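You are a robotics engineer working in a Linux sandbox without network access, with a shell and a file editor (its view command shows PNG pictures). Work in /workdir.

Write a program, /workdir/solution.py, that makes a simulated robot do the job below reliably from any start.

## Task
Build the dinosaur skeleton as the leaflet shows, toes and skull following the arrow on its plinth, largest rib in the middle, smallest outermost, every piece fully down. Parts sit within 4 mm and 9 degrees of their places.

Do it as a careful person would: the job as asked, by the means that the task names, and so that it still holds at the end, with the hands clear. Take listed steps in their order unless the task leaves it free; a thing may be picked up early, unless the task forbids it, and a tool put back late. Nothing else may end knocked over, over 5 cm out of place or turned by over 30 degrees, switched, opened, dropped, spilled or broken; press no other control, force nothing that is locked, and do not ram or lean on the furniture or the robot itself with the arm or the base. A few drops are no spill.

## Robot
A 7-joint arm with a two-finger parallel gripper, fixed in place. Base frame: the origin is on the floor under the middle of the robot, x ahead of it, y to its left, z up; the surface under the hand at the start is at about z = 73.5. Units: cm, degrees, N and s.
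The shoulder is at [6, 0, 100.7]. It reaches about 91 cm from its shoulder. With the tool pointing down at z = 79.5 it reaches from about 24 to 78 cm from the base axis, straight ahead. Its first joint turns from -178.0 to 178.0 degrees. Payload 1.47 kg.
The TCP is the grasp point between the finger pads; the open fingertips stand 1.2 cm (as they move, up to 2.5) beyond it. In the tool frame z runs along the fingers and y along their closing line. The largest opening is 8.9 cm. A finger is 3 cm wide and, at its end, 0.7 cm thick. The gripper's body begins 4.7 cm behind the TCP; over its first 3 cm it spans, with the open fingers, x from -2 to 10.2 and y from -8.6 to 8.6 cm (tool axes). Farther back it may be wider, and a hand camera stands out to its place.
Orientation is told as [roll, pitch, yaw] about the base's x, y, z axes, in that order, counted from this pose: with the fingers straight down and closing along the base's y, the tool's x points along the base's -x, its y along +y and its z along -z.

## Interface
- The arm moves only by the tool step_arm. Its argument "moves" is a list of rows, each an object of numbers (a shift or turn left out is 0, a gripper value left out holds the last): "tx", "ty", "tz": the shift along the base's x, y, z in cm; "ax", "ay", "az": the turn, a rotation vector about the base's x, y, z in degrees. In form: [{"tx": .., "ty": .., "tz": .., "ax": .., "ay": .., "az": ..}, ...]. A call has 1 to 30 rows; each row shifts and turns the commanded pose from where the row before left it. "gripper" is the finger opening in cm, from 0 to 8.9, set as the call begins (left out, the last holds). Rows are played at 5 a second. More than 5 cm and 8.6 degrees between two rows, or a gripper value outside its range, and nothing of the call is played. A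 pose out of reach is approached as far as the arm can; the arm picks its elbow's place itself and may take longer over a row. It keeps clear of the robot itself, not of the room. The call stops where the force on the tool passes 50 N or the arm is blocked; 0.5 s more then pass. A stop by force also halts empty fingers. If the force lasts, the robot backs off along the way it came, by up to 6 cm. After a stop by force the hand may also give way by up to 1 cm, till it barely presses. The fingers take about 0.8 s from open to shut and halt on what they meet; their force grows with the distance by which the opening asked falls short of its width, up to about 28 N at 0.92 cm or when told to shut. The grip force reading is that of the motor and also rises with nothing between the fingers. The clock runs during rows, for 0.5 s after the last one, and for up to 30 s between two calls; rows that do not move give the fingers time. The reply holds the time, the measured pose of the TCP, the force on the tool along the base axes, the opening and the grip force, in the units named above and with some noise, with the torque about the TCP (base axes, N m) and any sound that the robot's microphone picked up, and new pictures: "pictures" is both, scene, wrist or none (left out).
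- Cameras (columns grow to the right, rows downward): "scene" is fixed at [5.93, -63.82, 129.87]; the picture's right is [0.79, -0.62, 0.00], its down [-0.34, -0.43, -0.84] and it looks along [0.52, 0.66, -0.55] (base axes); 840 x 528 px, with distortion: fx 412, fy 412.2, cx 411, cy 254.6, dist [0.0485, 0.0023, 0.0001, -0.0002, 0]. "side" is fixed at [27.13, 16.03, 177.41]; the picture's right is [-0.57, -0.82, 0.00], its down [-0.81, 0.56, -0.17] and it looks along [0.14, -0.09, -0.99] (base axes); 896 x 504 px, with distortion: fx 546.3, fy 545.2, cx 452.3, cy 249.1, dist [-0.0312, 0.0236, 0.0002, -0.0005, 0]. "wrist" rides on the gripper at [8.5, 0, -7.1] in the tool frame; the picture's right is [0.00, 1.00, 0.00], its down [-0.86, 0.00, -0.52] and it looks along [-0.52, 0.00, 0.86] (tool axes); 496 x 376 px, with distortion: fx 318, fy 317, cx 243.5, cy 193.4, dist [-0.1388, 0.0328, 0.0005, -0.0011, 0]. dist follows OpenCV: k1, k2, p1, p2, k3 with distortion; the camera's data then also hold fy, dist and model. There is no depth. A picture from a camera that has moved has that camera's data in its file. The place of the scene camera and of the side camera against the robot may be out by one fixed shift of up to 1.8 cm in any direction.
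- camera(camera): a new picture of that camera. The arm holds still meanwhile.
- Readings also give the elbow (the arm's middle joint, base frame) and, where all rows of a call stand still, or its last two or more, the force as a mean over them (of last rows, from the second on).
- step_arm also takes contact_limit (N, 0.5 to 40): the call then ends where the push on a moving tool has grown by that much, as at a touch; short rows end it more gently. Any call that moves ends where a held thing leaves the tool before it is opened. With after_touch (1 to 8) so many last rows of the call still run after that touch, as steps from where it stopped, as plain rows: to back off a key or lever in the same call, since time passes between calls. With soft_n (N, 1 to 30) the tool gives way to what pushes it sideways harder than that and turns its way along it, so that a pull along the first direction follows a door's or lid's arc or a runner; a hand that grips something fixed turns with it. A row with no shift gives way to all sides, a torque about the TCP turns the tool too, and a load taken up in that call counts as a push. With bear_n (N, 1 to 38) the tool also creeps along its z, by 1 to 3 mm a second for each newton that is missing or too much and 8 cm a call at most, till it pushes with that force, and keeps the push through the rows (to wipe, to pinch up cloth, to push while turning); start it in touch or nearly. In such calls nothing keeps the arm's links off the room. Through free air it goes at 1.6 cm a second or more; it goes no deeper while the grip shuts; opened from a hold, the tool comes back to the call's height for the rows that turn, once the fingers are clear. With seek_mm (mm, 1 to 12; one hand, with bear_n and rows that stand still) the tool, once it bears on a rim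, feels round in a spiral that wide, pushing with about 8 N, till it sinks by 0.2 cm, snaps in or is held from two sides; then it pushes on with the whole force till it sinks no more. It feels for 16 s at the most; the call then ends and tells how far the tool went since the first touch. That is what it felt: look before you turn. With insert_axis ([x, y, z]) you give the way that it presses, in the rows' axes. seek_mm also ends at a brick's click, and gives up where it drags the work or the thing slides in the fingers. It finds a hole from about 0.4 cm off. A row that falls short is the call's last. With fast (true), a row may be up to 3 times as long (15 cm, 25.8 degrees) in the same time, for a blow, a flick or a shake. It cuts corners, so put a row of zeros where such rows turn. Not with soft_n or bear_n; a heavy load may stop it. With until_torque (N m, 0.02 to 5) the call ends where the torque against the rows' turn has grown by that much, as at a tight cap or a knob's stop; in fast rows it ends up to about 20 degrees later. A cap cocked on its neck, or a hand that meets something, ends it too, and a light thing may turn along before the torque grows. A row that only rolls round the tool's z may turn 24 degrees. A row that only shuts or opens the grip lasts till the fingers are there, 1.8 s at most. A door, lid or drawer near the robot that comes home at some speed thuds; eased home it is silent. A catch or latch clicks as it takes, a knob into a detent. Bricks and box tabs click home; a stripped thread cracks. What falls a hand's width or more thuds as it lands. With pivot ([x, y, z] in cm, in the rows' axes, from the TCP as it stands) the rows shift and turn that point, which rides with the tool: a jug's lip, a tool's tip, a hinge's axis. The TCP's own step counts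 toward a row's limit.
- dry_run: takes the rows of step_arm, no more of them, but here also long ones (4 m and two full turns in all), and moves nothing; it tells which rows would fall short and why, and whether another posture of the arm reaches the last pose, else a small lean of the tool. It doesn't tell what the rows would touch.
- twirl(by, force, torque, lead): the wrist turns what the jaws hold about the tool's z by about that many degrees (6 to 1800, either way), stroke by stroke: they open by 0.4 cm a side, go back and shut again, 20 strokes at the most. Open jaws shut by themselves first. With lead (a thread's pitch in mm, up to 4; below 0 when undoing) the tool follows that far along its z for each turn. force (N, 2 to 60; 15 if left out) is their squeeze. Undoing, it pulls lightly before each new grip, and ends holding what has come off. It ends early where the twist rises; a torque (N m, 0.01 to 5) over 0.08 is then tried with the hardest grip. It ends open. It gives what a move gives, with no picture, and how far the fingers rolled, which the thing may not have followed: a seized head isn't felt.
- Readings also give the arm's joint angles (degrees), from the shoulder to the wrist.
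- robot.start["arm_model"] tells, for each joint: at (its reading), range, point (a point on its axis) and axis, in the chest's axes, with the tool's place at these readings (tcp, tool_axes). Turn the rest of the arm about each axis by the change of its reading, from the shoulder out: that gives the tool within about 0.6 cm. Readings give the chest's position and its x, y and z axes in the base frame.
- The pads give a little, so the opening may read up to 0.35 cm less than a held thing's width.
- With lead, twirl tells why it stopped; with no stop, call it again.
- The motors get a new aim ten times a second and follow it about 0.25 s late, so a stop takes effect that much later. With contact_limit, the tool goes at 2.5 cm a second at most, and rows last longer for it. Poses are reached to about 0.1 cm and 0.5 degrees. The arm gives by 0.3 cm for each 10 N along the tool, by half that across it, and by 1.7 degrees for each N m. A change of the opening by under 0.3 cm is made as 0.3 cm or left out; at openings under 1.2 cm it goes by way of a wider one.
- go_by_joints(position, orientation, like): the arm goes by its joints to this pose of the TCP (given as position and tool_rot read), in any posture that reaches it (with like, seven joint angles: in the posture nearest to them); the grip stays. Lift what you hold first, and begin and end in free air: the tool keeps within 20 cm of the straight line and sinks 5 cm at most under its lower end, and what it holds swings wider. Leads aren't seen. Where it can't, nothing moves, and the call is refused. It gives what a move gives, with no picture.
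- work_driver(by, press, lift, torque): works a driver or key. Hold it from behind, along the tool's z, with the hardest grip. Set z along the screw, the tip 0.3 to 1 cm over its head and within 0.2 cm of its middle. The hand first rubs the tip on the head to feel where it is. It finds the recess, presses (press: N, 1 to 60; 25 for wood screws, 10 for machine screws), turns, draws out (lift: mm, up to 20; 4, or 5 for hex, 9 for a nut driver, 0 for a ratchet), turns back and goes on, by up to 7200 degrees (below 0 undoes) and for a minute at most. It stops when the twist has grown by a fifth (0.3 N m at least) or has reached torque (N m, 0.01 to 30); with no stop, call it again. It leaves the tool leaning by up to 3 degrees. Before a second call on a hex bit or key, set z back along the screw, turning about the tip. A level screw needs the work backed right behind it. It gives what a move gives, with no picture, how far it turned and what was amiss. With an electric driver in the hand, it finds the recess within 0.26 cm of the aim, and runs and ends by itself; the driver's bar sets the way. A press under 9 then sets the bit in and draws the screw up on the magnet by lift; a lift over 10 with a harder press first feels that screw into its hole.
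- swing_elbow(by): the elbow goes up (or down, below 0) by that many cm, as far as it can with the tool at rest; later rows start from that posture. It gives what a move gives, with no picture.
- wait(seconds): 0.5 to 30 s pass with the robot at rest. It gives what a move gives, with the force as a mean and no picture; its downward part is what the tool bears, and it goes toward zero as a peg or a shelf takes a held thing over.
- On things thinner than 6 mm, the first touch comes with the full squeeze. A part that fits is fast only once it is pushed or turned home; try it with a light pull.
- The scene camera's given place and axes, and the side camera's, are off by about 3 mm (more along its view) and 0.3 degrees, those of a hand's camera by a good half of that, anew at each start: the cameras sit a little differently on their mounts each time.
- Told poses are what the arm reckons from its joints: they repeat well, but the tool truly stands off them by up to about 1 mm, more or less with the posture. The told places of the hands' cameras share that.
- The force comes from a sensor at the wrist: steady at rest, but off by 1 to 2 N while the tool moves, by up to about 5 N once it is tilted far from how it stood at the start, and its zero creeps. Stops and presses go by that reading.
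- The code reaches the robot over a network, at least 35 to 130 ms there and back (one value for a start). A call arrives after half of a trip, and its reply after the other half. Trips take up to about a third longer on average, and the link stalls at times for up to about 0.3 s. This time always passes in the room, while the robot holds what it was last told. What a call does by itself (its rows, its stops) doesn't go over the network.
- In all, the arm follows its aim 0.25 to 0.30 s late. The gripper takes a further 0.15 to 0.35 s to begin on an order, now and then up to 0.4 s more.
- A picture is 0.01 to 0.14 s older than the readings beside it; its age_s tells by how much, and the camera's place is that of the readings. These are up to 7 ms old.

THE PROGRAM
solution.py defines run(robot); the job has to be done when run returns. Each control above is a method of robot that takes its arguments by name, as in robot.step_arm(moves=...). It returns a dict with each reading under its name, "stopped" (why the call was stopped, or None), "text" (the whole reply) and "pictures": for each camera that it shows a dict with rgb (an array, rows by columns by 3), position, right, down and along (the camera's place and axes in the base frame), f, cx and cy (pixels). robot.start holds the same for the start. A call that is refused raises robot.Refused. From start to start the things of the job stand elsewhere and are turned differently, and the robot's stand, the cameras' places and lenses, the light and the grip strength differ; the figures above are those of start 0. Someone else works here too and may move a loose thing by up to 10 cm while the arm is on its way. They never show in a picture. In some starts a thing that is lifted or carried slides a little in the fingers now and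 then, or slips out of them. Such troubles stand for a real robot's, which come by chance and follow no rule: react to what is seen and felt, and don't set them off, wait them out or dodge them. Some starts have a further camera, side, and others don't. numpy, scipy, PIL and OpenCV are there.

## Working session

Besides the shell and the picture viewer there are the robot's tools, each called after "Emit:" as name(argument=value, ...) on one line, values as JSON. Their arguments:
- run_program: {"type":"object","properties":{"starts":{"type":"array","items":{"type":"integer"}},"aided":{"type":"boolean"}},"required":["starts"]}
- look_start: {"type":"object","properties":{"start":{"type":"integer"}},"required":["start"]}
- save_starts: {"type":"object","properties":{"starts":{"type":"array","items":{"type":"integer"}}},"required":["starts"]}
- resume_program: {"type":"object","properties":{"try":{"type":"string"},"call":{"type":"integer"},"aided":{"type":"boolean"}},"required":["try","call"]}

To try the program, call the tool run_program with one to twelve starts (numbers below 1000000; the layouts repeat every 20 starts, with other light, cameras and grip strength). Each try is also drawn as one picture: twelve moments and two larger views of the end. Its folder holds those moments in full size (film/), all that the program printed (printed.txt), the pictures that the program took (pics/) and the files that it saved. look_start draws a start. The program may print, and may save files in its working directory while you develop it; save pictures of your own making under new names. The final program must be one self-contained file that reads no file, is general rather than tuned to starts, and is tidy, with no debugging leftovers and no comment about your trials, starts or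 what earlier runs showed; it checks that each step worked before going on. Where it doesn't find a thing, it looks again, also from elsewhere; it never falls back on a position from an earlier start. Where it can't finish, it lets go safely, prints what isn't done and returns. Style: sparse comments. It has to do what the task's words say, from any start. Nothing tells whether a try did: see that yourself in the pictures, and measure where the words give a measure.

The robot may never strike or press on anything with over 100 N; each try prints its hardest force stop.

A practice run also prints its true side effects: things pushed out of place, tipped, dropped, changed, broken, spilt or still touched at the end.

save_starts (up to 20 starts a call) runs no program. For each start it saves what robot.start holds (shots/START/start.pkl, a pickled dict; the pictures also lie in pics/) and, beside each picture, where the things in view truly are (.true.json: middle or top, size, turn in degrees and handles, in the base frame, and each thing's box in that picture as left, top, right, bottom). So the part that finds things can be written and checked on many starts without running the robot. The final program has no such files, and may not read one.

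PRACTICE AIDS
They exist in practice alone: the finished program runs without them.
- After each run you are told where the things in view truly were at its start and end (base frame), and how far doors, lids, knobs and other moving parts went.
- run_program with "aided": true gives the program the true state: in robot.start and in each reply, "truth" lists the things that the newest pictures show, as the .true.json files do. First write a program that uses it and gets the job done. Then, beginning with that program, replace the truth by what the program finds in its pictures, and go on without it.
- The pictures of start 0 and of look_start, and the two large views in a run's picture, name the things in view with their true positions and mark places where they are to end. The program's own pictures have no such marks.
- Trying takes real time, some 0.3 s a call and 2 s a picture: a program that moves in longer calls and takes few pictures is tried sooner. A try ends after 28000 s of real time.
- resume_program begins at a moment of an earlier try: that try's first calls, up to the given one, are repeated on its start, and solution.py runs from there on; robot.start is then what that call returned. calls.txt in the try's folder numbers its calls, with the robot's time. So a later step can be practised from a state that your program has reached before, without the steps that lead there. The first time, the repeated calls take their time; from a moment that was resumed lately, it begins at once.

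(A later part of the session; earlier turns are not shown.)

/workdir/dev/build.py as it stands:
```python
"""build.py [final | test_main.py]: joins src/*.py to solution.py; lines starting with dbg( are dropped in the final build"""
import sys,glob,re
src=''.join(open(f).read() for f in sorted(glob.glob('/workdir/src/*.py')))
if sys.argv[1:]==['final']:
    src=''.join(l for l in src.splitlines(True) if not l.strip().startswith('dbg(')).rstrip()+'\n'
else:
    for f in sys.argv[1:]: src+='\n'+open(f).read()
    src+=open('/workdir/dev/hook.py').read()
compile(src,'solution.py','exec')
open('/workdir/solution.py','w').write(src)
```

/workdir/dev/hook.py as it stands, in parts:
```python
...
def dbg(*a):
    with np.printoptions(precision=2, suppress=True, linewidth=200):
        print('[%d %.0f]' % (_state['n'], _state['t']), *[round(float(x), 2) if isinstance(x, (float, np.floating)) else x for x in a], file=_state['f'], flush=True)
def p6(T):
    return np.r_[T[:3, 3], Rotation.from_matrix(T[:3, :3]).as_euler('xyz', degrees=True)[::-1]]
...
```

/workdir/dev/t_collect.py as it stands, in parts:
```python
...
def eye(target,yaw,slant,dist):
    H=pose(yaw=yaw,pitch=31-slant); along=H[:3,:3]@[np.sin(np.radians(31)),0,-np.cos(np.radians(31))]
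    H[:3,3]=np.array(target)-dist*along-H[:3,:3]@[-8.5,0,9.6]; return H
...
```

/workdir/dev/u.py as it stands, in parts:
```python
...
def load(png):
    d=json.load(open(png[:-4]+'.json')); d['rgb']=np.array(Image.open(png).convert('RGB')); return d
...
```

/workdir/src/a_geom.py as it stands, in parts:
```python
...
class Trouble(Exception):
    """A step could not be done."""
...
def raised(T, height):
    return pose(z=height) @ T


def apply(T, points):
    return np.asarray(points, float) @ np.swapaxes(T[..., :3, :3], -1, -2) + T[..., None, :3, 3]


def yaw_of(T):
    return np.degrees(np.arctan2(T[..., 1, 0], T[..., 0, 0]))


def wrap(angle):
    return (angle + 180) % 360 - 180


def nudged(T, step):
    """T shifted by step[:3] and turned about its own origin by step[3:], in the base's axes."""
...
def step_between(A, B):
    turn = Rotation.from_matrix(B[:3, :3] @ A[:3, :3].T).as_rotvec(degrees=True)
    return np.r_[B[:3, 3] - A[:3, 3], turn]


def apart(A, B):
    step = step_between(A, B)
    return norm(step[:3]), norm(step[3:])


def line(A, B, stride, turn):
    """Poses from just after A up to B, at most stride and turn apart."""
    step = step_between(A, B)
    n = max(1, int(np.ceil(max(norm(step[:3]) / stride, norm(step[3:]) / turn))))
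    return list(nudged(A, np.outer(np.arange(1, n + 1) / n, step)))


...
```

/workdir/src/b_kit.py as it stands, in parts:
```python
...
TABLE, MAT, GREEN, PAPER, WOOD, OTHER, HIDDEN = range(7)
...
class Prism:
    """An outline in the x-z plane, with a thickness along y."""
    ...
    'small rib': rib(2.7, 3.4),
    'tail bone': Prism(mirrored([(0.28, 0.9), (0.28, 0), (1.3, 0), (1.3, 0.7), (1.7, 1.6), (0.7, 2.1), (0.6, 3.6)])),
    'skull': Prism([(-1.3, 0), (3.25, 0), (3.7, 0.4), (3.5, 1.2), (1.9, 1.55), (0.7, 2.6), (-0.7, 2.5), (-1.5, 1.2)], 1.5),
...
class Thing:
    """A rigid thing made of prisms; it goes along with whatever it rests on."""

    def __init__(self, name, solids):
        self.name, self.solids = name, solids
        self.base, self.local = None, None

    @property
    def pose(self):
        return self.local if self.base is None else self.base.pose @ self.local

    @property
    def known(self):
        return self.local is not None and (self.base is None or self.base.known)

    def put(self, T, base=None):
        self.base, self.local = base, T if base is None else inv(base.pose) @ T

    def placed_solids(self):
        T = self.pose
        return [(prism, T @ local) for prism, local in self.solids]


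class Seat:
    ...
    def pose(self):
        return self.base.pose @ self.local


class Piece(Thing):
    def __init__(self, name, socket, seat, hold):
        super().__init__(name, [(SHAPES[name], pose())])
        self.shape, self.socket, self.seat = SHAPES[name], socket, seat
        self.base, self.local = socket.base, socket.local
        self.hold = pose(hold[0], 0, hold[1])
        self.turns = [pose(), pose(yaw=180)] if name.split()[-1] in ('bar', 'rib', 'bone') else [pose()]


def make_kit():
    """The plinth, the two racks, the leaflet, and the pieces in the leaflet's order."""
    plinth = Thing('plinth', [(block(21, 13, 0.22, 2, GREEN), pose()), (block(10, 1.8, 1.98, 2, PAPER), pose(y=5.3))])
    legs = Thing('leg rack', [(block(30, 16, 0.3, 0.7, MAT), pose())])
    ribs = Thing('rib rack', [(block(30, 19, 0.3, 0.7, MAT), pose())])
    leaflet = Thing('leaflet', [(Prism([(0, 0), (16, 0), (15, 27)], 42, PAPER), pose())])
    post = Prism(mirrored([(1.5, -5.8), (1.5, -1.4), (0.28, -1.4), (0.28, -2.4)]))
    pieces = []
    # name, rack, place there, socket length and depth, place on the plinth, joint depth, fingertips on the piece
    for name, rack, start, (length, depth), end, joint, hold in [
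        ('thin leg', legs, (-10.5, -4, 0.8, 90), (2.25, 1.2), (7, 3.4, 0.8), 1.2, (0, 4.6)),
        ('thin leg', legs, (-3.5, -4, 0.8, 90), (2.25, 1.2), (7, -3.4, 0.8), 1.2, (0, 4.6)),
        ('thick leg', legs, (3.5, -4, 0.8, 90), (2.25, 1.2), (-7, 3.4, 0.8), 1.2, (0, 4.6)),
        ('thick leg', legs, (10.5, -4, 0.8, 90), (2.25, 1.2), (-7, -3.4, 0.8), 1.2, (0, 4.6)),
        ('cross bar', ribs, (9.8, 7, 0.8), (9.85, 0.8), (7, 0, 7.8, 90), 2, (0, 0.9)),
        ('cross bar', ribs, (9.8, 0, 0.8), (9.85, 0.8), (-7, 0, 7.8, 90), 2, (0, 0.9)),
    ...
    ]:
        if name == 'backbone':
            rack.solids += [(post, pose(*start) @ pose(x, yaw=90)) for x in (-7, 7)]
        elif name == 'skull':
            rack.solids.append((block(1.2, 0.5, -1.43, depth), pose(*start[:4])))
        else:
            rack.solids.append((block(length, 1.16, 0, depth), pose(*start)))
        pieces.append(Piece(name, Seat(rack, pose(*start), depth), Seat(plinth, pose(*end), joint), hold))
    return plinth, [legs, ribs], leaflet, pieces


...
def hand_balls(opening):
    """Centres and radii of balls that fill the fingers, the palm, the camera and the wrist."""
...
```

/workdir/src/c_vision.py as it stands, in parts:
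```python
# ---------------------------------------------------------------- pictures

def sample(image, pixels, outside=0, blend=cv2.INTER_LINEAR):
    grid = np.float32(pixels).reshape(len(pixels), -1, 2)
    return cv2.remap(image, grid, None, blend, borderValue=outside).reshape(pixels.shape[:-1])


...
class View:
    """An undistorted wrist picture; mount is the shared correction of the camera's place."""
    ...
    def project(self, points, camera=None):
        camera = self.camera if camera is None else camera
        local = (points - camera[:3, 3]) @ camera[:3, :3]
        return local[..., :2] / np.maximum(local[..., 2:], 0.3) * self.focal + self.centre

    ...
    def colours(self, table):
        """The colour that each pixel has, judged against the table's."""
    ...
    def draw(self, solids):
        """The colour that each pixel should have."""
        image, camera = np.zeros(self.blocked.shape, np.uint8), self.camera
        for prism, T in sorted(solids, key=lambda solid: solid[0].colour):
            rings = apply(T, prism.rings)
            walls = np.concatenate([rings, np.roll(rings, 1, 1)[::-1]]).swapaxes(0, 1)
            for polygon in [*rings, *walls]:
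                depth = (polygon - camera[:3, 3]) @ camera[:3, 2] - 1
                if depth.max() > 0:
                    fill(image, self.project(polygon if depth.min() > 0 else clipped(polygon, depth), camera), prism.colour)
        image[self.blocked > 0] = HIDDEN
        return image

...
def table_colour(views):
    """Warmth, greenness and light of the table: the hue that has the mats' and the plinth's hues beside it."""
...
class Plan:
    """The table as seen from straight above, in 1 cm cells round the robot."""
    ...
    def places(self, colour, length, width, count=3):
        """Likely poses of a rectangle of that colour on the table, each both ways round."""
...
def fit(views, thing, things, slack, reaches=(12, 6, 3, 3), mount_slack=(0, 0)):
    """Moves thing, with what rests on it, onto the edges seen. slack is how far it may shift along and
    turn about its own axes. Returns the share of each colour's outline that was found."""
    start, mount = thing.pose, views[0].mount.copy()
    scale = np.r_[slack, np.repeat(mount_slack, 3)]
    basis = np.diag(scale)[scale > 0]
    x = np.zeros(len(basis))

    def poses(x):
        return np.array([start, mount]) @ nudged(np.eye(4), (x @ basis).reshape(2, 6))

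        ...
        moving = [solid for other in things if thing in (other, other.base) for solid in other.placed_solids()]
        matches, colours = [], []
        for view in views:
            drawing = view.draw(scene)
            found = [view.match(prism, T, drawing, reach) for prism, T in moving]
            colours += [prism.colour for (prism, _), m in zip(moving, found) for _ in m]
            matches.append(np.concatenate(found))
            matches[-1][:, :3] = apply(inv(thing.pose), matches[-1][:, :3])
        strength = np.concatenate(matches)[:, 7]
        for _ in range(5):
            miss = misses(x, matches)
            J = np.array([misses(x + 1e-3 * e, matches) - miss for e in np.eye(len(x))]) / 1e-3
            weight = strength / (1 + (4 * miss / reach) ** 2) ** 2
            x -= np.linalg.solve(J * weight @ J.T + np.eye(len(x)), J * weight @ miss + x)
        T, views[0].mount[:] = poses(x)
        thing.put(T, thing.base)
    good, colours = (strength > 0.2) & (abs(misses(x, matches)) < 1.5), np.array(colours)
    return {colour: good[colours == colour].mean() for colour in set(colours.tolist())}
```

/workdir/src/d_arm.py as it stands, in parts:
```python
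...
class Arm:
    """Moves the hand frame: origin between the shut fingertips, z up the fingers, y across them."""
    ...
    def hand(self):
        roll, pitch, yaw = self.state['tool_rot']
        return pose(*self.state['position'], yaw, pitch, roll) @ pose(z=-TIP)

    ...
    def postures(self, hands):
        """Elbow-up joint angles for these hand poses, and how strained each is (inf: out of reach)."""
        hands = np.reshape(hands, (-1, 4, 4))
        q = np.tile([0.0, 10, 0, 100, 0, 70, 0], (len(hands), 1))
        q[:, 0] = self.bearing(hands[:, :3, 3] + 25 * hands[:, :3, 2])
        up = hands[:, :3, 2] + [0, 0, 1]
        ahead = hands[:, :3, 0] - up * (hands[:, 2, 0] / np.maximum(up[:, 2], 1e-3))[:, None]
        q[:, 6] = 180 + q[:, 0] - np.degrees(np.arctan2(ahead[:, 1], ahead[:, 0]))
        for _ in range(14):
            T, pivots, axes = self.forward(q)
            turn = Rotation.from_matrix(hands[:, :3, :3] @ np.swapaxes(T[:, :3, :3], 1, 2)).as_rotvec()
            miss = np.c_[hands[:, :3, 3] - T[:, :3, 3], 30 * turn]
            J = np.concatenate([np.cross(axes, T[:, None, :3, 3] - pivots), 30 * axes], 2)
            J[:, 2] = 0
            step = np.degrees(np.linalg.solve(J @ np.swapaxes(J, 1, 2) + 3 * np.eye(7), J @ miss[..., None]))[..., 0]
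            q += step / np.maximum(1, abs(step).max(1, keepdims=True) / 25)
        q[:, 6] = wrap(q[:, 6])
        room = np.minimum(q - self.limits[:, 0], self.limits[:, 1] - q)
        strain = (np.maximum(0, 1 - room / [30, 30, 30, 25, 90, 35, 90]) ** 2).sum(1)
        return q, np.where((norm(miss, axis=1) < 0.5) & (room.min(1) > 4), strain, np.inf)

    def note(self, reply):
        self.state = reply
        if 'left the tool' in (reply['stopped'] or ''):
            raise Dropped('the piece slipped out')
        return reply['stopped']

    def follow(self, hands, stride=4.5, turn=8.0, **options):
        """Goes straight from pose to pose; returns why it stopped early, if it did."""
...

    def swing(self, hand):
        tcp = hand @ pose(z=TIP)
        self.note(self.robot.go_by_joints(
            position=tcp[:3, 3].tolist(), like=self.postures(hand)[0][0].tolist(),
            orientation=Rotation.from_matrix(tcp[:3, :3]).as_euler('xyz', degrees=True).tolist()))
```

View /workdir/pics/v1.png

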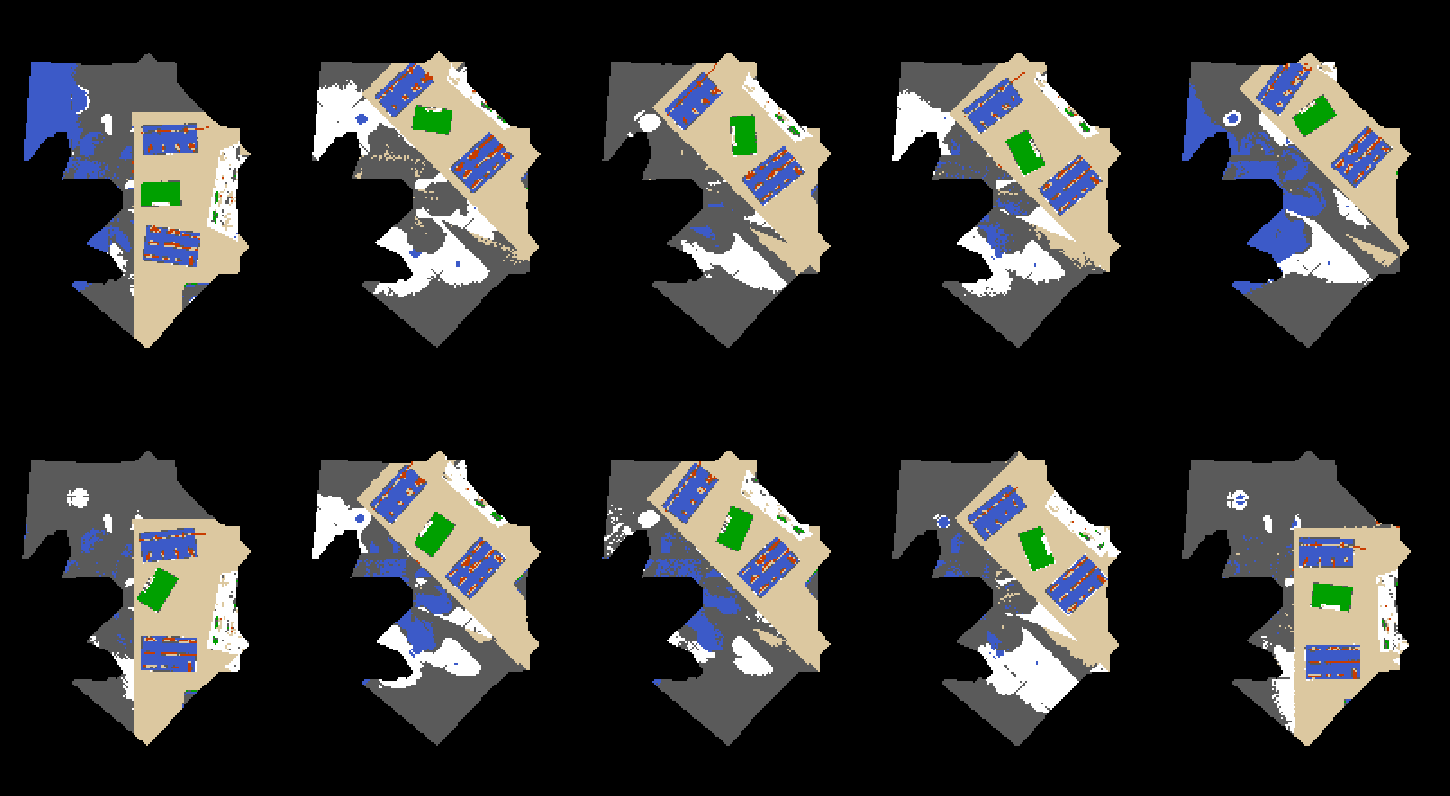

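View /workdir/pics/v2.png

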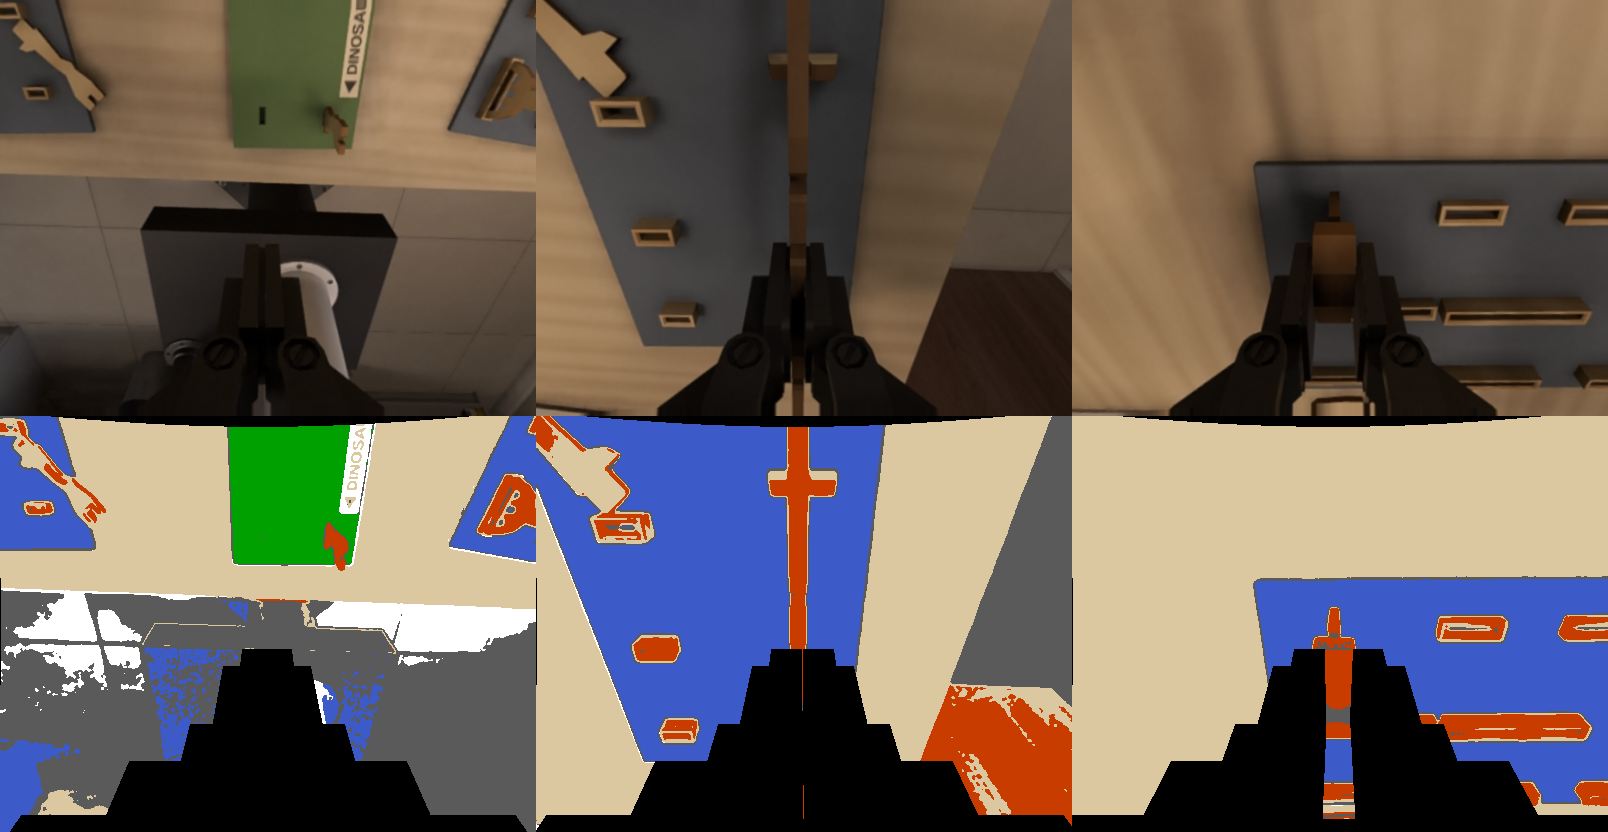

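```bash
cd /workdir && python3 - <<'E'
p='src/d_arm.py'; s=open(p).read()
s=s.replace('''    @property
    def opening(self):''','''    pose, known = hand, True

    @property
    def opening(self):''')
s=s.replace('''        up = hands[:, :3, 2] + [0, 0, 1]
        ahead = hands[:, :3, 0] - up * (hands[:, 2, 0] / np.maximum(up[:, 2], 1e-3))[:, None]
        q[:, 6] = 180 + q[:, 0] - np.degrees(np.arctan2(ahead[:, 1], ahead[:, 0]))
''','''        q[:, 6] = 180 + q[:, 0] - yaw_of(hands)
''')
s=s.replace('''    def note(self, reply):''','''    def strain(self, hands):
        return self.postures(hands)[1]

    def between(self, start, goal):
        """Poses along a straight line, turning the way round that the last joint allows."""
        first, last = self.postures([start, goal])[0]
        rough = last[0] - first[0] - last[6] + first[6]
        yaws = yaw_of(start) + np.array([0, rough + wrap(yaw_of(goal) - yaw_of(start) - rough)])
        ends = np.array([step_between(pose(yaw=yaw), T) for yaw, T in zip(yaws, (start, goal))])
        change = ends[1] - ends[0]
        count = 2 + int(max(norm(change[:3]) / 2.5, np.hypot(norm(change[3:]), yaws[1] - yaws[0]) / 7.5))
        return np.array([nudged(pose(yaw=yaw), step)
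                         for yaw, step in zip(np.linspace(*yaws, count), np.linspace(*ends, count))])

    def note(self, reply):''')
s=s.replace('''    def swing(self, hand):''','''    def rest(self, rows, **options):
        self.note(self.robot.step_arm(moves=[{'tx': 0.0}] * rows, **options))

    def grip(self, opening):
        if abs(opening - self.opening) > 0.25:
            self.rest(5, gripper=float(opening))

    def settle(self, goal, point, tolerance=0.06):
        """Brings a point that rides with the hand to where it is with the hand at goal."""
        for _ in range(4):
            miss = (apply(goal, point) - apply(self.hand, point))[0]
            askew = apart(self.hand, goal)[1] > 0.6
            if norm(miss * [1, 1, 0.5]) < tolerance and not askew:
                return
            self.follow([goal if askew else pose(*miss) @ self.hand])

    def swing(self, hand):''')
open(p,'w').write(s)
p='src/a_geom.py'; s=open(p).read()
s=s.replace('''    return np.degrees(np.arctan2(T[..., 1, 0], T[..., 0, 0]))
''','''    """The turn about the vertical that is left when the lean is taken out."""
    return np.degrees(np.arctan2(T[..., 1, 0] - T[..., 0, 1], T[..., 0, 0] + T[..., 1, 1]))


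def lean_of(T):
    return np.degrees(np.arccos(np.clip(T[..., 2, 2], -1, 1)))
''')
open(p,'w').write(s)
p='src/b_kit.py'; s=open(p).read()
s=s.replace('''        self.hold = pose(hold[0], 0, hold[1])
''','''        self.hold, self.supports = pose(hold[0], 0, hold[1]), []
''')
s=s.replace('''else [pose()]

''','''else [pose()]

    @property
    def middle(self):
        return apply(self.pose, self.shape.middle)[0]

    @property
    def aim(self):
        return min((self.seat.pose @ turn for turn in self.turns), key=lambda T: apart(T, self.pose)[1])

    def misfit(self):
        """The shift of its middle and its turn away from its place on the model."""
        return self.middle - apply(self.aim, self.shape.middle)[0], apart(self.aim, self.pose)[1]

    def balls(self, T):
        return np.c_[apply(T, self.shape.rim - 0.25 * self.shape.rim_normals), np.full(len(self.shape.rim), 0.25)]

''',1)
s=s.replace('''    return plinth, [legs, ribs], leaflet, pieces''','''    for piece, supports in zip(pieces[4:], [pieces[0:2], pieces[2:4], pieces[4:6]] + 8 * [pieces[6:7]]):
        piece.supports = supports
    return plinth, [legs, ribs], leaflet, pieces''')
s=s.replace("Prism([(0, 0), (16, 0), (15, 27)], 42, PAPER)","Prism([(-4.5, 0), (12, 0), (11, 27)], 44, OTHER)")
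open(p,'w').write(s)
p='src/c_vision.py'; s=open(p).read()
s=s.replace("for prism, T in sorted(solids, key=lambda solid: solid[0].colour):","for prism, T in sorted((s for s in solids if s[0].colour != OTHER), key=lambda s: s[0].colour):")
s=s.replace('''        strength = np.concatenate(matches)[:, 7]
''','''        strength = np.concatenate(matches)[:, 7]
        if len(strength) < 6:
            return 0.0
''')
s=s.replace('''    return {colour: good[colours == colour].mean() for colour in set(colours.tolist())}''','''    return min([good.mean()] + [good[colours == c].mean() for c in set(colours) if (colours == c).sum() > 25])''')
s=s.replace("Returns the share of each colour's outline that was found.","Returns the share of the outline that was found, for its worst colour.")
open(p,'w').write(s)
E
cat > src/e_cell.py <<'E'
# ---------------------------------------------------------------- the workplace

CAMERA, SLANT = np.array([-8.5, 0, 9.6]), 31
WIDE = 8.9


class Cell:
    """Knows where things are, looks at them, and moves the hand among them."""

    def __init__(self, robot):
        self.arm = Arm(robot)
        self.plinth, self.racks, self.leaflet, self.pieces = make_kit()
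        self.stands = [self.plinth, *self.racks]
        self.things = [*self.stands, self.leaflet, *self.pieces]
        self.mount, self.table, self.table_hue, self.plan = np.eye(4), 73.5, None, None

    @property
    def held(self):
        return next((piece for piece in self.pieces if piece.base is self.arm), None)

    def solids(self, *but):
        return [solid for thing in self.things if thing.known and thing not in but and thing.base is not self.arm
                for solid in thing.placed_solids()]

    def gaps(self, poses, balls, *but):
        """The least room, up to 5 cm, round these balls at each of the poses."""
        points = apply(np.reshape(poses, (-1, 4, 4)), balls[:, :3])
        gap, reach = points[..., 2] - self.table, balls[:, 3:] + 5
        for prism, T in self.solids(*but):
            corners = apply(T, prism.rings.reshape(-1, 3))
            near = ((points > corners.min(0) - reach) & (points < corners.max(0) + reach)).all(-1)
            gap[near] = np.minimum(gap[near], prism.distance(apply(inv(T), points[near])))
        return np.minimum((gap - balls[:, 3]).min(1), 5)

    def route(self, start, goal):
        """A way that rises just enough to pass over everything, with room for a piece to slide."""
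        balls, margin = hand_balls(self.arm.opening), 1.5
        if self.held:
            balls = np.r_[balls, self.held.balls(self.held.local) + [0, 0, 0, 1]]
        hands = self.arm.between(start, goal)
        tight = np.ones(len(hands), bool)
        while tight.any():
            tight[tight] = self.gaps(hands[tight], balls) < margin
            hands[tight, 2, 3] += 0.7
        z = np.pad(hands[:, 2, 3], 1, 'edge')
        z = np.max([z[:-2], z[1:-1], z[2:]], 0)
        hands[:, 2, 3] = np.minimum(np.maximum.accumulate(z), np.maximum.accumulate(z[::-1])[::-1])
        return [*hands, goal]

    def travel(self, goal, lead=()):
        """Takes the hand, by way of the poses in lead, to a pose in free air."""
        arm = self.arm
        start = lead[-1] if lead else arm.hand
        distance, turn = apart(start, goal)
        if not self.held and (distance > 20 or turn > 60):
            ends = [raised(T, max(0, self.table + 25 - T[2, 3])) for T in (start, goal)]
            if np.isfinite(arm.strain(ends)).all():
                arm.follow([*lead, ends[0]])
                arm.swing(ends[1])
                start, lead = arm.hand, ()
        stopped = arm.follow([*lead, *self.route(start, goal)])
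        distance, turn = apart(arm.hand, goal)
        dbg('travel', p6(goal), arm.joints, stopped or '') if stopped or distance > .5 or abs(arm.joints[2]) > 30 else 0
        if stopped or distance > 1 or turn > 3:
            raise Trouble(f'the arm fell short: {stopped or "out of reach"}')

    def look(self):
        self.arm.rest(1, pictures='wrist')
        return View(self.arm.state['pictures']['wrist'], self.arm.hand, self.arm.opening, self.mount)

    def look_at(self, point, yaws, distance, slant=SLANT):
        """A picture of point, taken looking along whichever of these yaws suits the arm best."""
        sight = np.array([np.sin(np.radians(SLANT)), 0, -np.cos(np.radians(SLANT))])
        hands = np.array([pose(*point, yaw, SLANT - slant) @ pose(*(-CAMERA - (distance + back) * sight))
                          for back in (0, 3, 6, 10) for yaw in yaws])
        joints, cost = self.arm.postures(hands)
        cost += abs(joints[:, 6] - self.arm.joints[6]) / 300 + np.repeat([0, 0.3, 0.6, 1], len(yaws))
        cost[self.gaps(hands, hand_balls(self.arm.opening)) < 1.5] = np.inf
        if np.isinf(cost.min()):
            return []
        self.travel(hands[cost.argmin()])
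        return [self.look()]

    def overview(self, bearings, radius=46, pitch=25):
        views = []
        self.arm.follow([raised(self.arm.hand, max(0, self.table + 32 - self.arm.hand[2, 3]))])
        self.arm.grip(WIDE)
        for bearing in bearings:
            self.arm.swing(pose(*self.arm.shoulder[:2], self.table, bearing) @ pose(radius, 0, 38, 180, pitch))
            views.append(self.look())
        return views

    def spot(self, stand, views):
        """Searches these pictures all over for the plinth or a rack."""
        slab, before = stand.solids[0][0], stand.local
        own, tried = [thing for thing in self.things if stand in (thing, thing.base)], [(0.6, before)]
        for T in Plan(views, self.table_hue, self.table).places(slab.colour, np.ptp(slab.outline[:, 0]), 2 * slab.half):
            stand.put(T)
            tried.append((fit(views, stand, own, [2, 2, 1, 0, 0, 5], (20, 10, 5, 3)), stand.pose))
        stand.put(max(tried, key=lambda t: t[0])[1])
        dbg('spot', stand.name, np.array([t[0] for t in tried]), p6(stand.pose) if stand.known else None)
        return stand.local is not before

    def survey(self):
        """Finds the plinth, the racks, the leaflet and the free table."""
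        views = []
        for bearings, radius in (((-45, 0, 45, 90), 46), ((68, 22, -22, -68), 54), ((-100, -35, 10, 55, 115), 38)):
            views += self.overview(bearings, radius)
            self.table_hue = table_colour(views)
            if all(self.spot(stand, views) for stand in self.stands):
                break
        else:
            raise Trouble('the plinth or a rack is not to be seen')
        self.table = np.median([stand.pose[2, 3] for stand in self.stands])
        centre = np.mean([rack.pose[:3, 3] for rack in self.racks], 0)
        outward = pose(*centre, self.arm.bearing(centre))
        views += self.overview([yaw_of(outward)], 56, 45)
        self.plan = Plan(views, self.table_hue, self.table)
        for T in self.plan.places(PAPER, 8, 42, 12):
            seen = inv(outward) @ T
            if seen[0, 3] > 8 and abs(seen[1, 3]) < 30 and abs(yaw_of(seen)) < 50:
                self.leaflet.put(T)
                dbg('leaflet', p6(seen))
                break

    def calibrate(self):
        """Works out how the camera sits on the hand from pictures all round the plinth."""
        for _ in range(3):
            views = []
            for turn, distance, slant in ((-135, 26, 31), (-90, 24, 5), (-45, 17, 31), (45, 26, 31),
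                                          (90, 20, 55), (135, 17, 31)):
                top = apply(self.plinth.pose, [0, 0, 2])[0]
                views += self.look_at(top, [self.arm.bearing(top) + 180 + turn], distance, slant)
            score = len(views) > 3 and fit(views, self.plinth, self.things, [1, 1, 1, 0, 0, 5], (16, 8, 4, 3), (0.2, 0.2))
            dbg('calibrate', len(views), score, p6(self.mount), p6(self.plinth.pose))
            if score > 0.85:
                self.table = self.plinth.pose[2, 3]
                return
            self.mount[:] = np.eye(4)
            self.survey()
        raise Trouble('the pictures of the plinth do not agree')

    def track(self, stand, views):
        """Brings the plinth's or a rack's pose up to date; returns how far it has moved, inf if it is gone."""
        before = stand.pose
        score = fit(views, stand, self.things, [1, 1, 0.05, 0, 0, 3])
        dbg('  track', stand.name, score, p6(inv(before) @ stand.pose)[:4])
        if score < 0.65:
            stand.put(before)
            if not self.spot(stand, views):
                return np.inf
        distance, turn = apart(before, stand.pose)
        return distance + turn / 5


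E
cat > src/g_job.py <<'E'
# ---------------------------------------------------------------- the job

class Builder(Cell):

    def take(self, piece, grasp, width):
        arm = self.arm
        arm.grip(width + 1.5)
        for _ in range(3):
            goal = piece.pose @ grasp
            top = apply(piece.pose, piece.shape.rim)[:, 2].max()
            self.travel(raised(goal, max(top + 1.5, self.table + 11) - goal[2, 3]))
            moved = self.track(piece.base, [self.look()])
            if moved < 1:
                break
            if np.isinf(moved):
                self.survey()
        goal = piece.pose @ grasp
        arm.follow([raised(goal, top + 0.7 - goal[2, 3])])
        if arm.follow([goal], stride=0.5, contact_limit=5):
            raise Trouble('the fingers met something')
        arm.settle(goal, [0, 0, 1], 0.1)
        arm.grip(0)
        dbg('  gripped', arm.opening, p6(inv(goal) @ arm.hand))
        if abs(arm.opening - width) > 0.3:
            raise Trouble('the fingers missed it')
        self.track(piece.base, [self.look()])
        held = inv(piece.pose) @ arm.hand
        flat = inv(grasp) @ held
        piece.base, piece.local = arm, inv(grasp @ pose(flat[0, 3], 0, flat[2, 3], pitch=np.degrees(flat[0, 2])))

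    def slide_in_hand(self, view):
        """Measures, from where the held piece ends in the picture, how far it has slid down."""
        piece = self.held
        before, slides = piece.pose, np.arange(3.5, -0.6, -0.05)
        corners = view.project(apply(before, piece.shape.rings.mean(0)) - slides[:, None, None] * [0, 0, 1])
        tips = corners[np.arange(len(slides)), corners[..., 1].argmin(1)]
        wood = sample(view.colours(self.table_hue), tips, HIDDEN, cv2.INTER_NEAREST) == WOOD
        slide = slides[np.cumsum(wood - 0.5).argmin()] if wood.any() else 0
        piece.put(raised(before, -slide), self.arm)
        score = fit([view], piece, self.things, [0, 0.1, 0.5, 0, 0, 0], (6, 3, 3))
        dbg('  in hand', slide, score, p6(inv(before) @ piece.pose)[:3])
        return before[2, 3] - piece.pose[2, 3]

    def hover(self, hand):
        """A pose near this one from which the held piece is seen against no other piece."""
        piece = self.held
        corners = apply(piece.local, piece.shape.rings.mean(0)) - CAMERA
        tip = corners[np.argmax(corners[:, 0] / corners[:, 2])]
        sight = np.concatenate([CAMERA + np.outer(np.arange(1, 2.5, 0.04), tip - [0, 0, slide]) for slide in (-1, 1, 3)])
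        hands = np.array([hand @ pose(x, y) for x in (0, -3, 3) for y in (0, -2, 2, -4, 4)])
        room = np.min([prism.distance(apply(inv(T) @ hands, sight)).min(1)
                       for prism, T in self.solids() if prism.colour == WOOD], 0)
        cost = norm(hands[:, :3, 3] - hand[:3, 3], axis=1) / 20 - np.minimum(room, 0.8) + self.arm.strain(hands) / 10
        return self.route(hands[cost.argmin()], hands[cost.argmin()])[0]

    def true_seat(self, piece, turn, view):
        """The piece's place, allowing for how the pieces that bear it stand in their joints."""
        seat, points, shifts = piece.seat.pose @ turn, [], []
        for support in piece.supports:
            support.put(support.aim, self.plinth)
            sway = 0.1 if support.supports else 0.01
            score = fit([view], support, self.things, [0.03, sway, 0, 1.5, 0, 0.3], (8, 4, 3))
            if score < 0.5:
                support.put(support.aim, self.plinth)
            rim = support.shape.rim
            joint = rim[piece.shape.distance(apply(inv(seat) @ support.aim, rim)).argmin()]
            points.append(apply(support.aim, joint)[0])
            shifts.append(apply(support.pose, joint)[0] - points[-1])
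            dbg('  support', score, shifts[-1] @ self.plinth.pose[:3, :3])
        if not points:
            return seat
        span = points[-1] - points[0]
        twist = np.degrees(np.cross(span, shifts[-1] - shifts[0])[2] / max(span @ span, 1))
        return nudged(seat, [*np.mean(shifts, 0)[:2], 0, 0, 0, twist])

    def insert(self, piece, turn):
        arm, depth = self.arm, piece.seat.depth
        lead = line(arm.hand, raised(arm.hand, piece.socket.depth + 0.4), 0.7, 8)
        for _ in range(3):
            self.travel(self.hover(raised(piece.seat.pose @ turn @ inv(piece.local), depth + 2.5)), lead)
            view, lead = self.look(), ()
            if self.track(self.plinth, [view]) < 1:
                break
        self.slide_in_hand(view)
        seat = self.true_seat(piece, turn, view)
        goal = seat @ inv(piece.local)
        heights = np.arange(0.15 if piece.name in ('tail bone', 'skull') else -0.3, 1, 0.05)
        room = self.gaps([raised(goal, h) for h in heights], hand_balls(arm.opening))
        end = heights[np.argmax(room > 0.03)]
        entry = raised(goal, depth + 0.5)
        arm.follow([raised(goal, arm.hand[2, 3] - goal[2, 3]), entry], stride=1.5)
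        arm.settle(entry, piece.local[:3, 3] if not piece.supports else [0, 0, 0])
        dbg('  entry', p6(inv(raised(seat, depth + .5)) @ piece.pose))
        stopped = arm.follow([raised(arm.hand, goal[2, 3] + end - arm.hand[2, 3])], stride=0.25, contact_limit=3)
        dbg('  down', end, p6(inv(seat) @ piece.pose), bool(stopped))
        piece.put(seat, self.plinth)
        arm.grip(2 * piece.shape.half + 0.8)
        top = apply(piece.pose, piece.shape.rim)[:, 2]
        arm.follow([raised(arm.hand, min(top.max() + 1 - arm.hand[2, 3], 5.5))], stride=1)

    def inspect(self, piece):
        views = self.look_at(piece.middle, yaw_of(piece.pose) + np.array([-125, -55, 55, 125]), 20)
        self.track(self.plinth, views)
        score = fit(views, piece, self.things, [0.05, 0.05, 1, 2, 2, 2])
        dbg('  inspect', score, p6(inv(piece.aim) @ piece.pose))

    def build(self):
        self.survey()
        self.calibrate()
        for piece in self.pieces:
            dbg('=====', piece.name)
            options = [(piece.hold @ pose(yaw=flip), turn) for flip in (0, 180) for turn in piece.turns]
            first, cost = self.arm.postures([piece.pose @ grasp for grasp, _ in options])
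            last, more = self.arm.postures([piece.seat.pose @ turn @ grasp for grasp, turn in options])
            grasp, turn = options[np.argmin(cost + more + abs(first - last)[:, 6] / 400)]
            try:
                self.take(piece, grasp, 2 * piece.shape.half)
                self.insert(piece, turn)
                self.inspect(piece)
            except Dropped:
                dbg('DROPPED', p6(self.arm.hand))
                piece.put(None)
                self.overview([self.arm.bearing(self.arm.hand[:3, 3])])
                return


def run(robot):
    Builder(robot).build()
E
python3 dev/build.py
```

```text
(no output)
```

Emit:
run_program(starts=[1], aided=true)

```text
start 1: the program ran to its end; ended at 33 s after 17 calls; force stops 0; side effects: none; picture: runs/012_start1/film.png
truly, at the start (base frame, cm): dinosaur plinth middle [28.5, 43.8, 74.5], turned 170.0 degrees; thin leg middle [7.4, 51.1, 78.8], turned -48.0 degrees; thin leg middle [12.6, 55.8, 78.8], turned -48.0 degrees; thick leg middle [17.9, 60.4, 78.8], turned -48.0 degrees; thick leg middle [23.0, 65.1, 78.8], turned -48.0 degrees; cross bar middle [58.0, 31.9, 75.6], turned -47.0 degrees; cross bar middle [62.8, 26.7, 75.6], turned -47.0 degrees; backbone middle [9.4, 64.1, 81.2], turned -138.0 degrees; small rib middle [43.5, 18.4, 77.6], turned -47.0 degrees; medium rib middle [53.0, 8.1, 78.1], turned -47.0 degrees; large rib middle [55.6, 20.1, 78.7], turned -47.0 degrees; medium rib middle [50.8, 25.2, 78.1], turned -47.0 degrees; small rib middle [48.3, 13.3, 77.6], turned -47.0 degrees; tail bone middle [58.5, 13.2, 76.1], turned -47.0 degrees; tail bone middle [63.3, 17.6, 76.1], turned -47.0 degrees; skull middle [68.0, 22.9, 77.0], turned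 -47.0 degrees
truly, at the end (base frame, cm): dinosaur plinth middle [28.5, 43.8, 74.5], turned 170.0 degrees; thin leg middle [7.4, 51.1, 78.8], turned -48.0 degrees; thin leg middle [12.6, 55.8, 78.8], turned -48.0 degrees; thick leg middle [17.9, 60.4, 78.8], turned -48.0 degrees; thick leg middle [23.0, 65.1, 78.8], turned -48.0 degrees; cross bar middle [58.0, 31.9, 75.6], turned -47.0 degrees; cross bar middle [62.8, 26.7, 75.6], turned -47.0 degrees; backbone middle [9.4, 64.1, 81.2], turned -138.0 degrees; small rib middle [43.5, 18.4, 77.6], turned -47.0 degrees; medium rib middle [53.0, 8.1, 78.1], turned -47.0 degrees; large rib middle [55.6, 20.1, 78.7], turned -47.0 degrees; medium rib middle [50.8, 25.2, 78.1], turned -47.0 degrees; small rib middle [48.3, 13.3, 77.6], turned -47.0 degrees; tail bone middle [58.5, 13.2, 76.1], turned -47.0 degrees; tail bone middle [63.3, 17.6, 76.1], turned -47.0 degrees; skull middle [68.0, 22.9, 77.0], turned -47.0 degrees
~~~~~~~~~~~~~^^
  File "solution.py", line 893, in build
    self.calibrate()
    ~~~~~~~~~~~~~~^^
  File "solution.py", line 762, in calibrate
    views += self.look_at(top, [self.arm.bearing(top) + 180 + turn], distance, slant)
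             ~~~~~~~~~~~~^^^^^^^^^^^^^^^^^^^^^^^^^^^^^^^^^^^^^^^^^^^^^^^^^^^^^^^^^^^^
  File "solution.py", line 710, in look_at
    self.travel(hands[cost.argmin()])
    ~~~~~~~~~~~^^^^^^^^^^^^^^^^^^^^^^
  File "solution.py", line 694, in travel
    raise Trouble(f'the arm fell short: {stopped or "out of reach"}')
<run_path>.Trouble: the arm fell short: out of reach
```

```bash
cd /workdir; cat $(ls -d runs/* | tail -1)/log.txt | cut -c1-170
```

```text
[9 18] spot plinth [0.6  0.   0.99] [28.45 43.85 73.28 -9.54  0.    0.  ]
[9 18] spot leg rack [0.6  0.96 0.04 0.04 0.07 0.05 0.02] [12.59 61.04 73.28 42.25  0.    0.  ]
[9 18] spot rib rack [0.6  0.97 0.38 0.11 0.12 0.02 0.02] [55.65 20.09 73.24 42.77  0.    0.  ]
[12 23] leaflet [ 23.58 -13.92   0.02  -4.25   0.     0.  ]
[17 33] travel [ 27.26  44.46  86.83 152.87  26.     0.  ] [ 60.1  13.8  15.6 114.3 -32.6  62.8 120.6] 
[17 33] Traceback (most recent call last):
  File "solution.py", line 939, in run
    try: _run(r)
         ~~~~^^^
  File "solution.py", line 912, in run
    Builder(robot).build()
    ~~~~~~~~~~~~~~~~~~~~^^
  File "solution.py", line 893, in build
    self.calibrate()
    ~~~~~~~~~~~~~~^^
  File "solution.py", line 762, in calibrate
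    views += self.look_at(top, [self.arm.bearing(top) + 180 + turn], distance, slant)
             ~~~~~~~~~~~~^^^^^^^^^^^^^^^^^^^^^^^^^^^^^^^^^^^^^^^^^^^^^^^^^^^^^^^^^^^^
  File "solution.py", line 710, in look_at
    self.travel(hands[cost.argmin()])
    ~~~~~~~~~~~^^^^^^^^^^^^^^^^^^^^^^
  File "solution.py", line 694, in travel
    raise Trouble(f'the arm fell short: {stopped or "out of reach"}')
<run_path>.Trouble: the arm fell short: out of reach

[17 33] cpu 2.99
```

```bash
cd /workdir && wc -l src/*; cat > dev/c.py <<'E'
import sys,pickle,glob,numpy as np
d=sorted(glob.glob('/workdir/runs/*%s*'%sys.argv[1]))[-1]; L=pickle.load(open(d+'/rec.pkl','rb'))
np.set_printoptions(precision=2,suppress=True,linewidth=200)
for i in range(int(sys.argv[2]),min(len(L),int(sys.argv[3])+1)):
    n,k,r=L[i]; k=dict(k)
    if 'moves' in k: m=k.pop('moves'); k['sum']=(len(m),np.array([[x.get(a,0) for a in('tx','ty','tz','ax','ay','az')] for x in m]).sum(0).round(2).tolist())
    if isinstance(r,str): print(i,n,k,r); continue
    ex=[l[:200] for l in r['text'].split('\n') if l.split(':')[0] not in('time_s','position','tool_rot','ft_force','torque','grip_width','grasp_force','joint angles','elbow','chest position','chest axes',"joints allow a turn about the tool's z of") and 'pics/' not in l]
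    print(i,n[:4],k if n=='step_arm' else '',r['position'],r['tool_rot'],r['ft_force'],r['grip_width'],ex)
E
python3 dev/c.py 012 13 17
```

```text
   80 src/a_geom.py
  225 src/b_kit.py
  200 src/c_vision.py
  124 src/d_arm.py
  155 src/e_cell.py
  128 src/g_job.py
  912 total
13 step {'sum': (1, [0.0, 0.0, 0.0, 0.0, 0.0, 0.0])} [36.89, 44.57, 113.05] [-0.2, 45.0, -124.8] [0.5, -0.1, 0.2] 8.88 ['mean force: [0.5, -0.08, 0.21]']
14 go_b  [29.97, 39.19, 100.82] [0.0, 0.1, 107.9] [0.0, -0.1, 0.1] 8.88 []
15 step {'sum': (7, [-0.02, 0.01, -10.36, 0.1, 0.03, -0.03])} [29.92, 39.15, 90.33] [0.1, 0.2, 108.0] [0.2, 0.1, -0.2] 8.88 []
16 step {'pictures': 'wrist', 'sum': (1, [0.0, 0.0, 0.0, 0.0, 0.0, 0.0])} [29.95, 39.16, 90.39] [0.0, 0.1, 108.0] [0.1, 0.0, 0.2] 8.88 ['mean force: [0.08, 0.0, 0.17]']
17 step {'sum': (9, [-2.69, 5.31, -1.06, -20.67, -18.48, 43.37])} [27.29, 44.57, 89.33] [0.0, 25.7, 152.7] [0.1, -0.1, 0.1] 8.88 []
```

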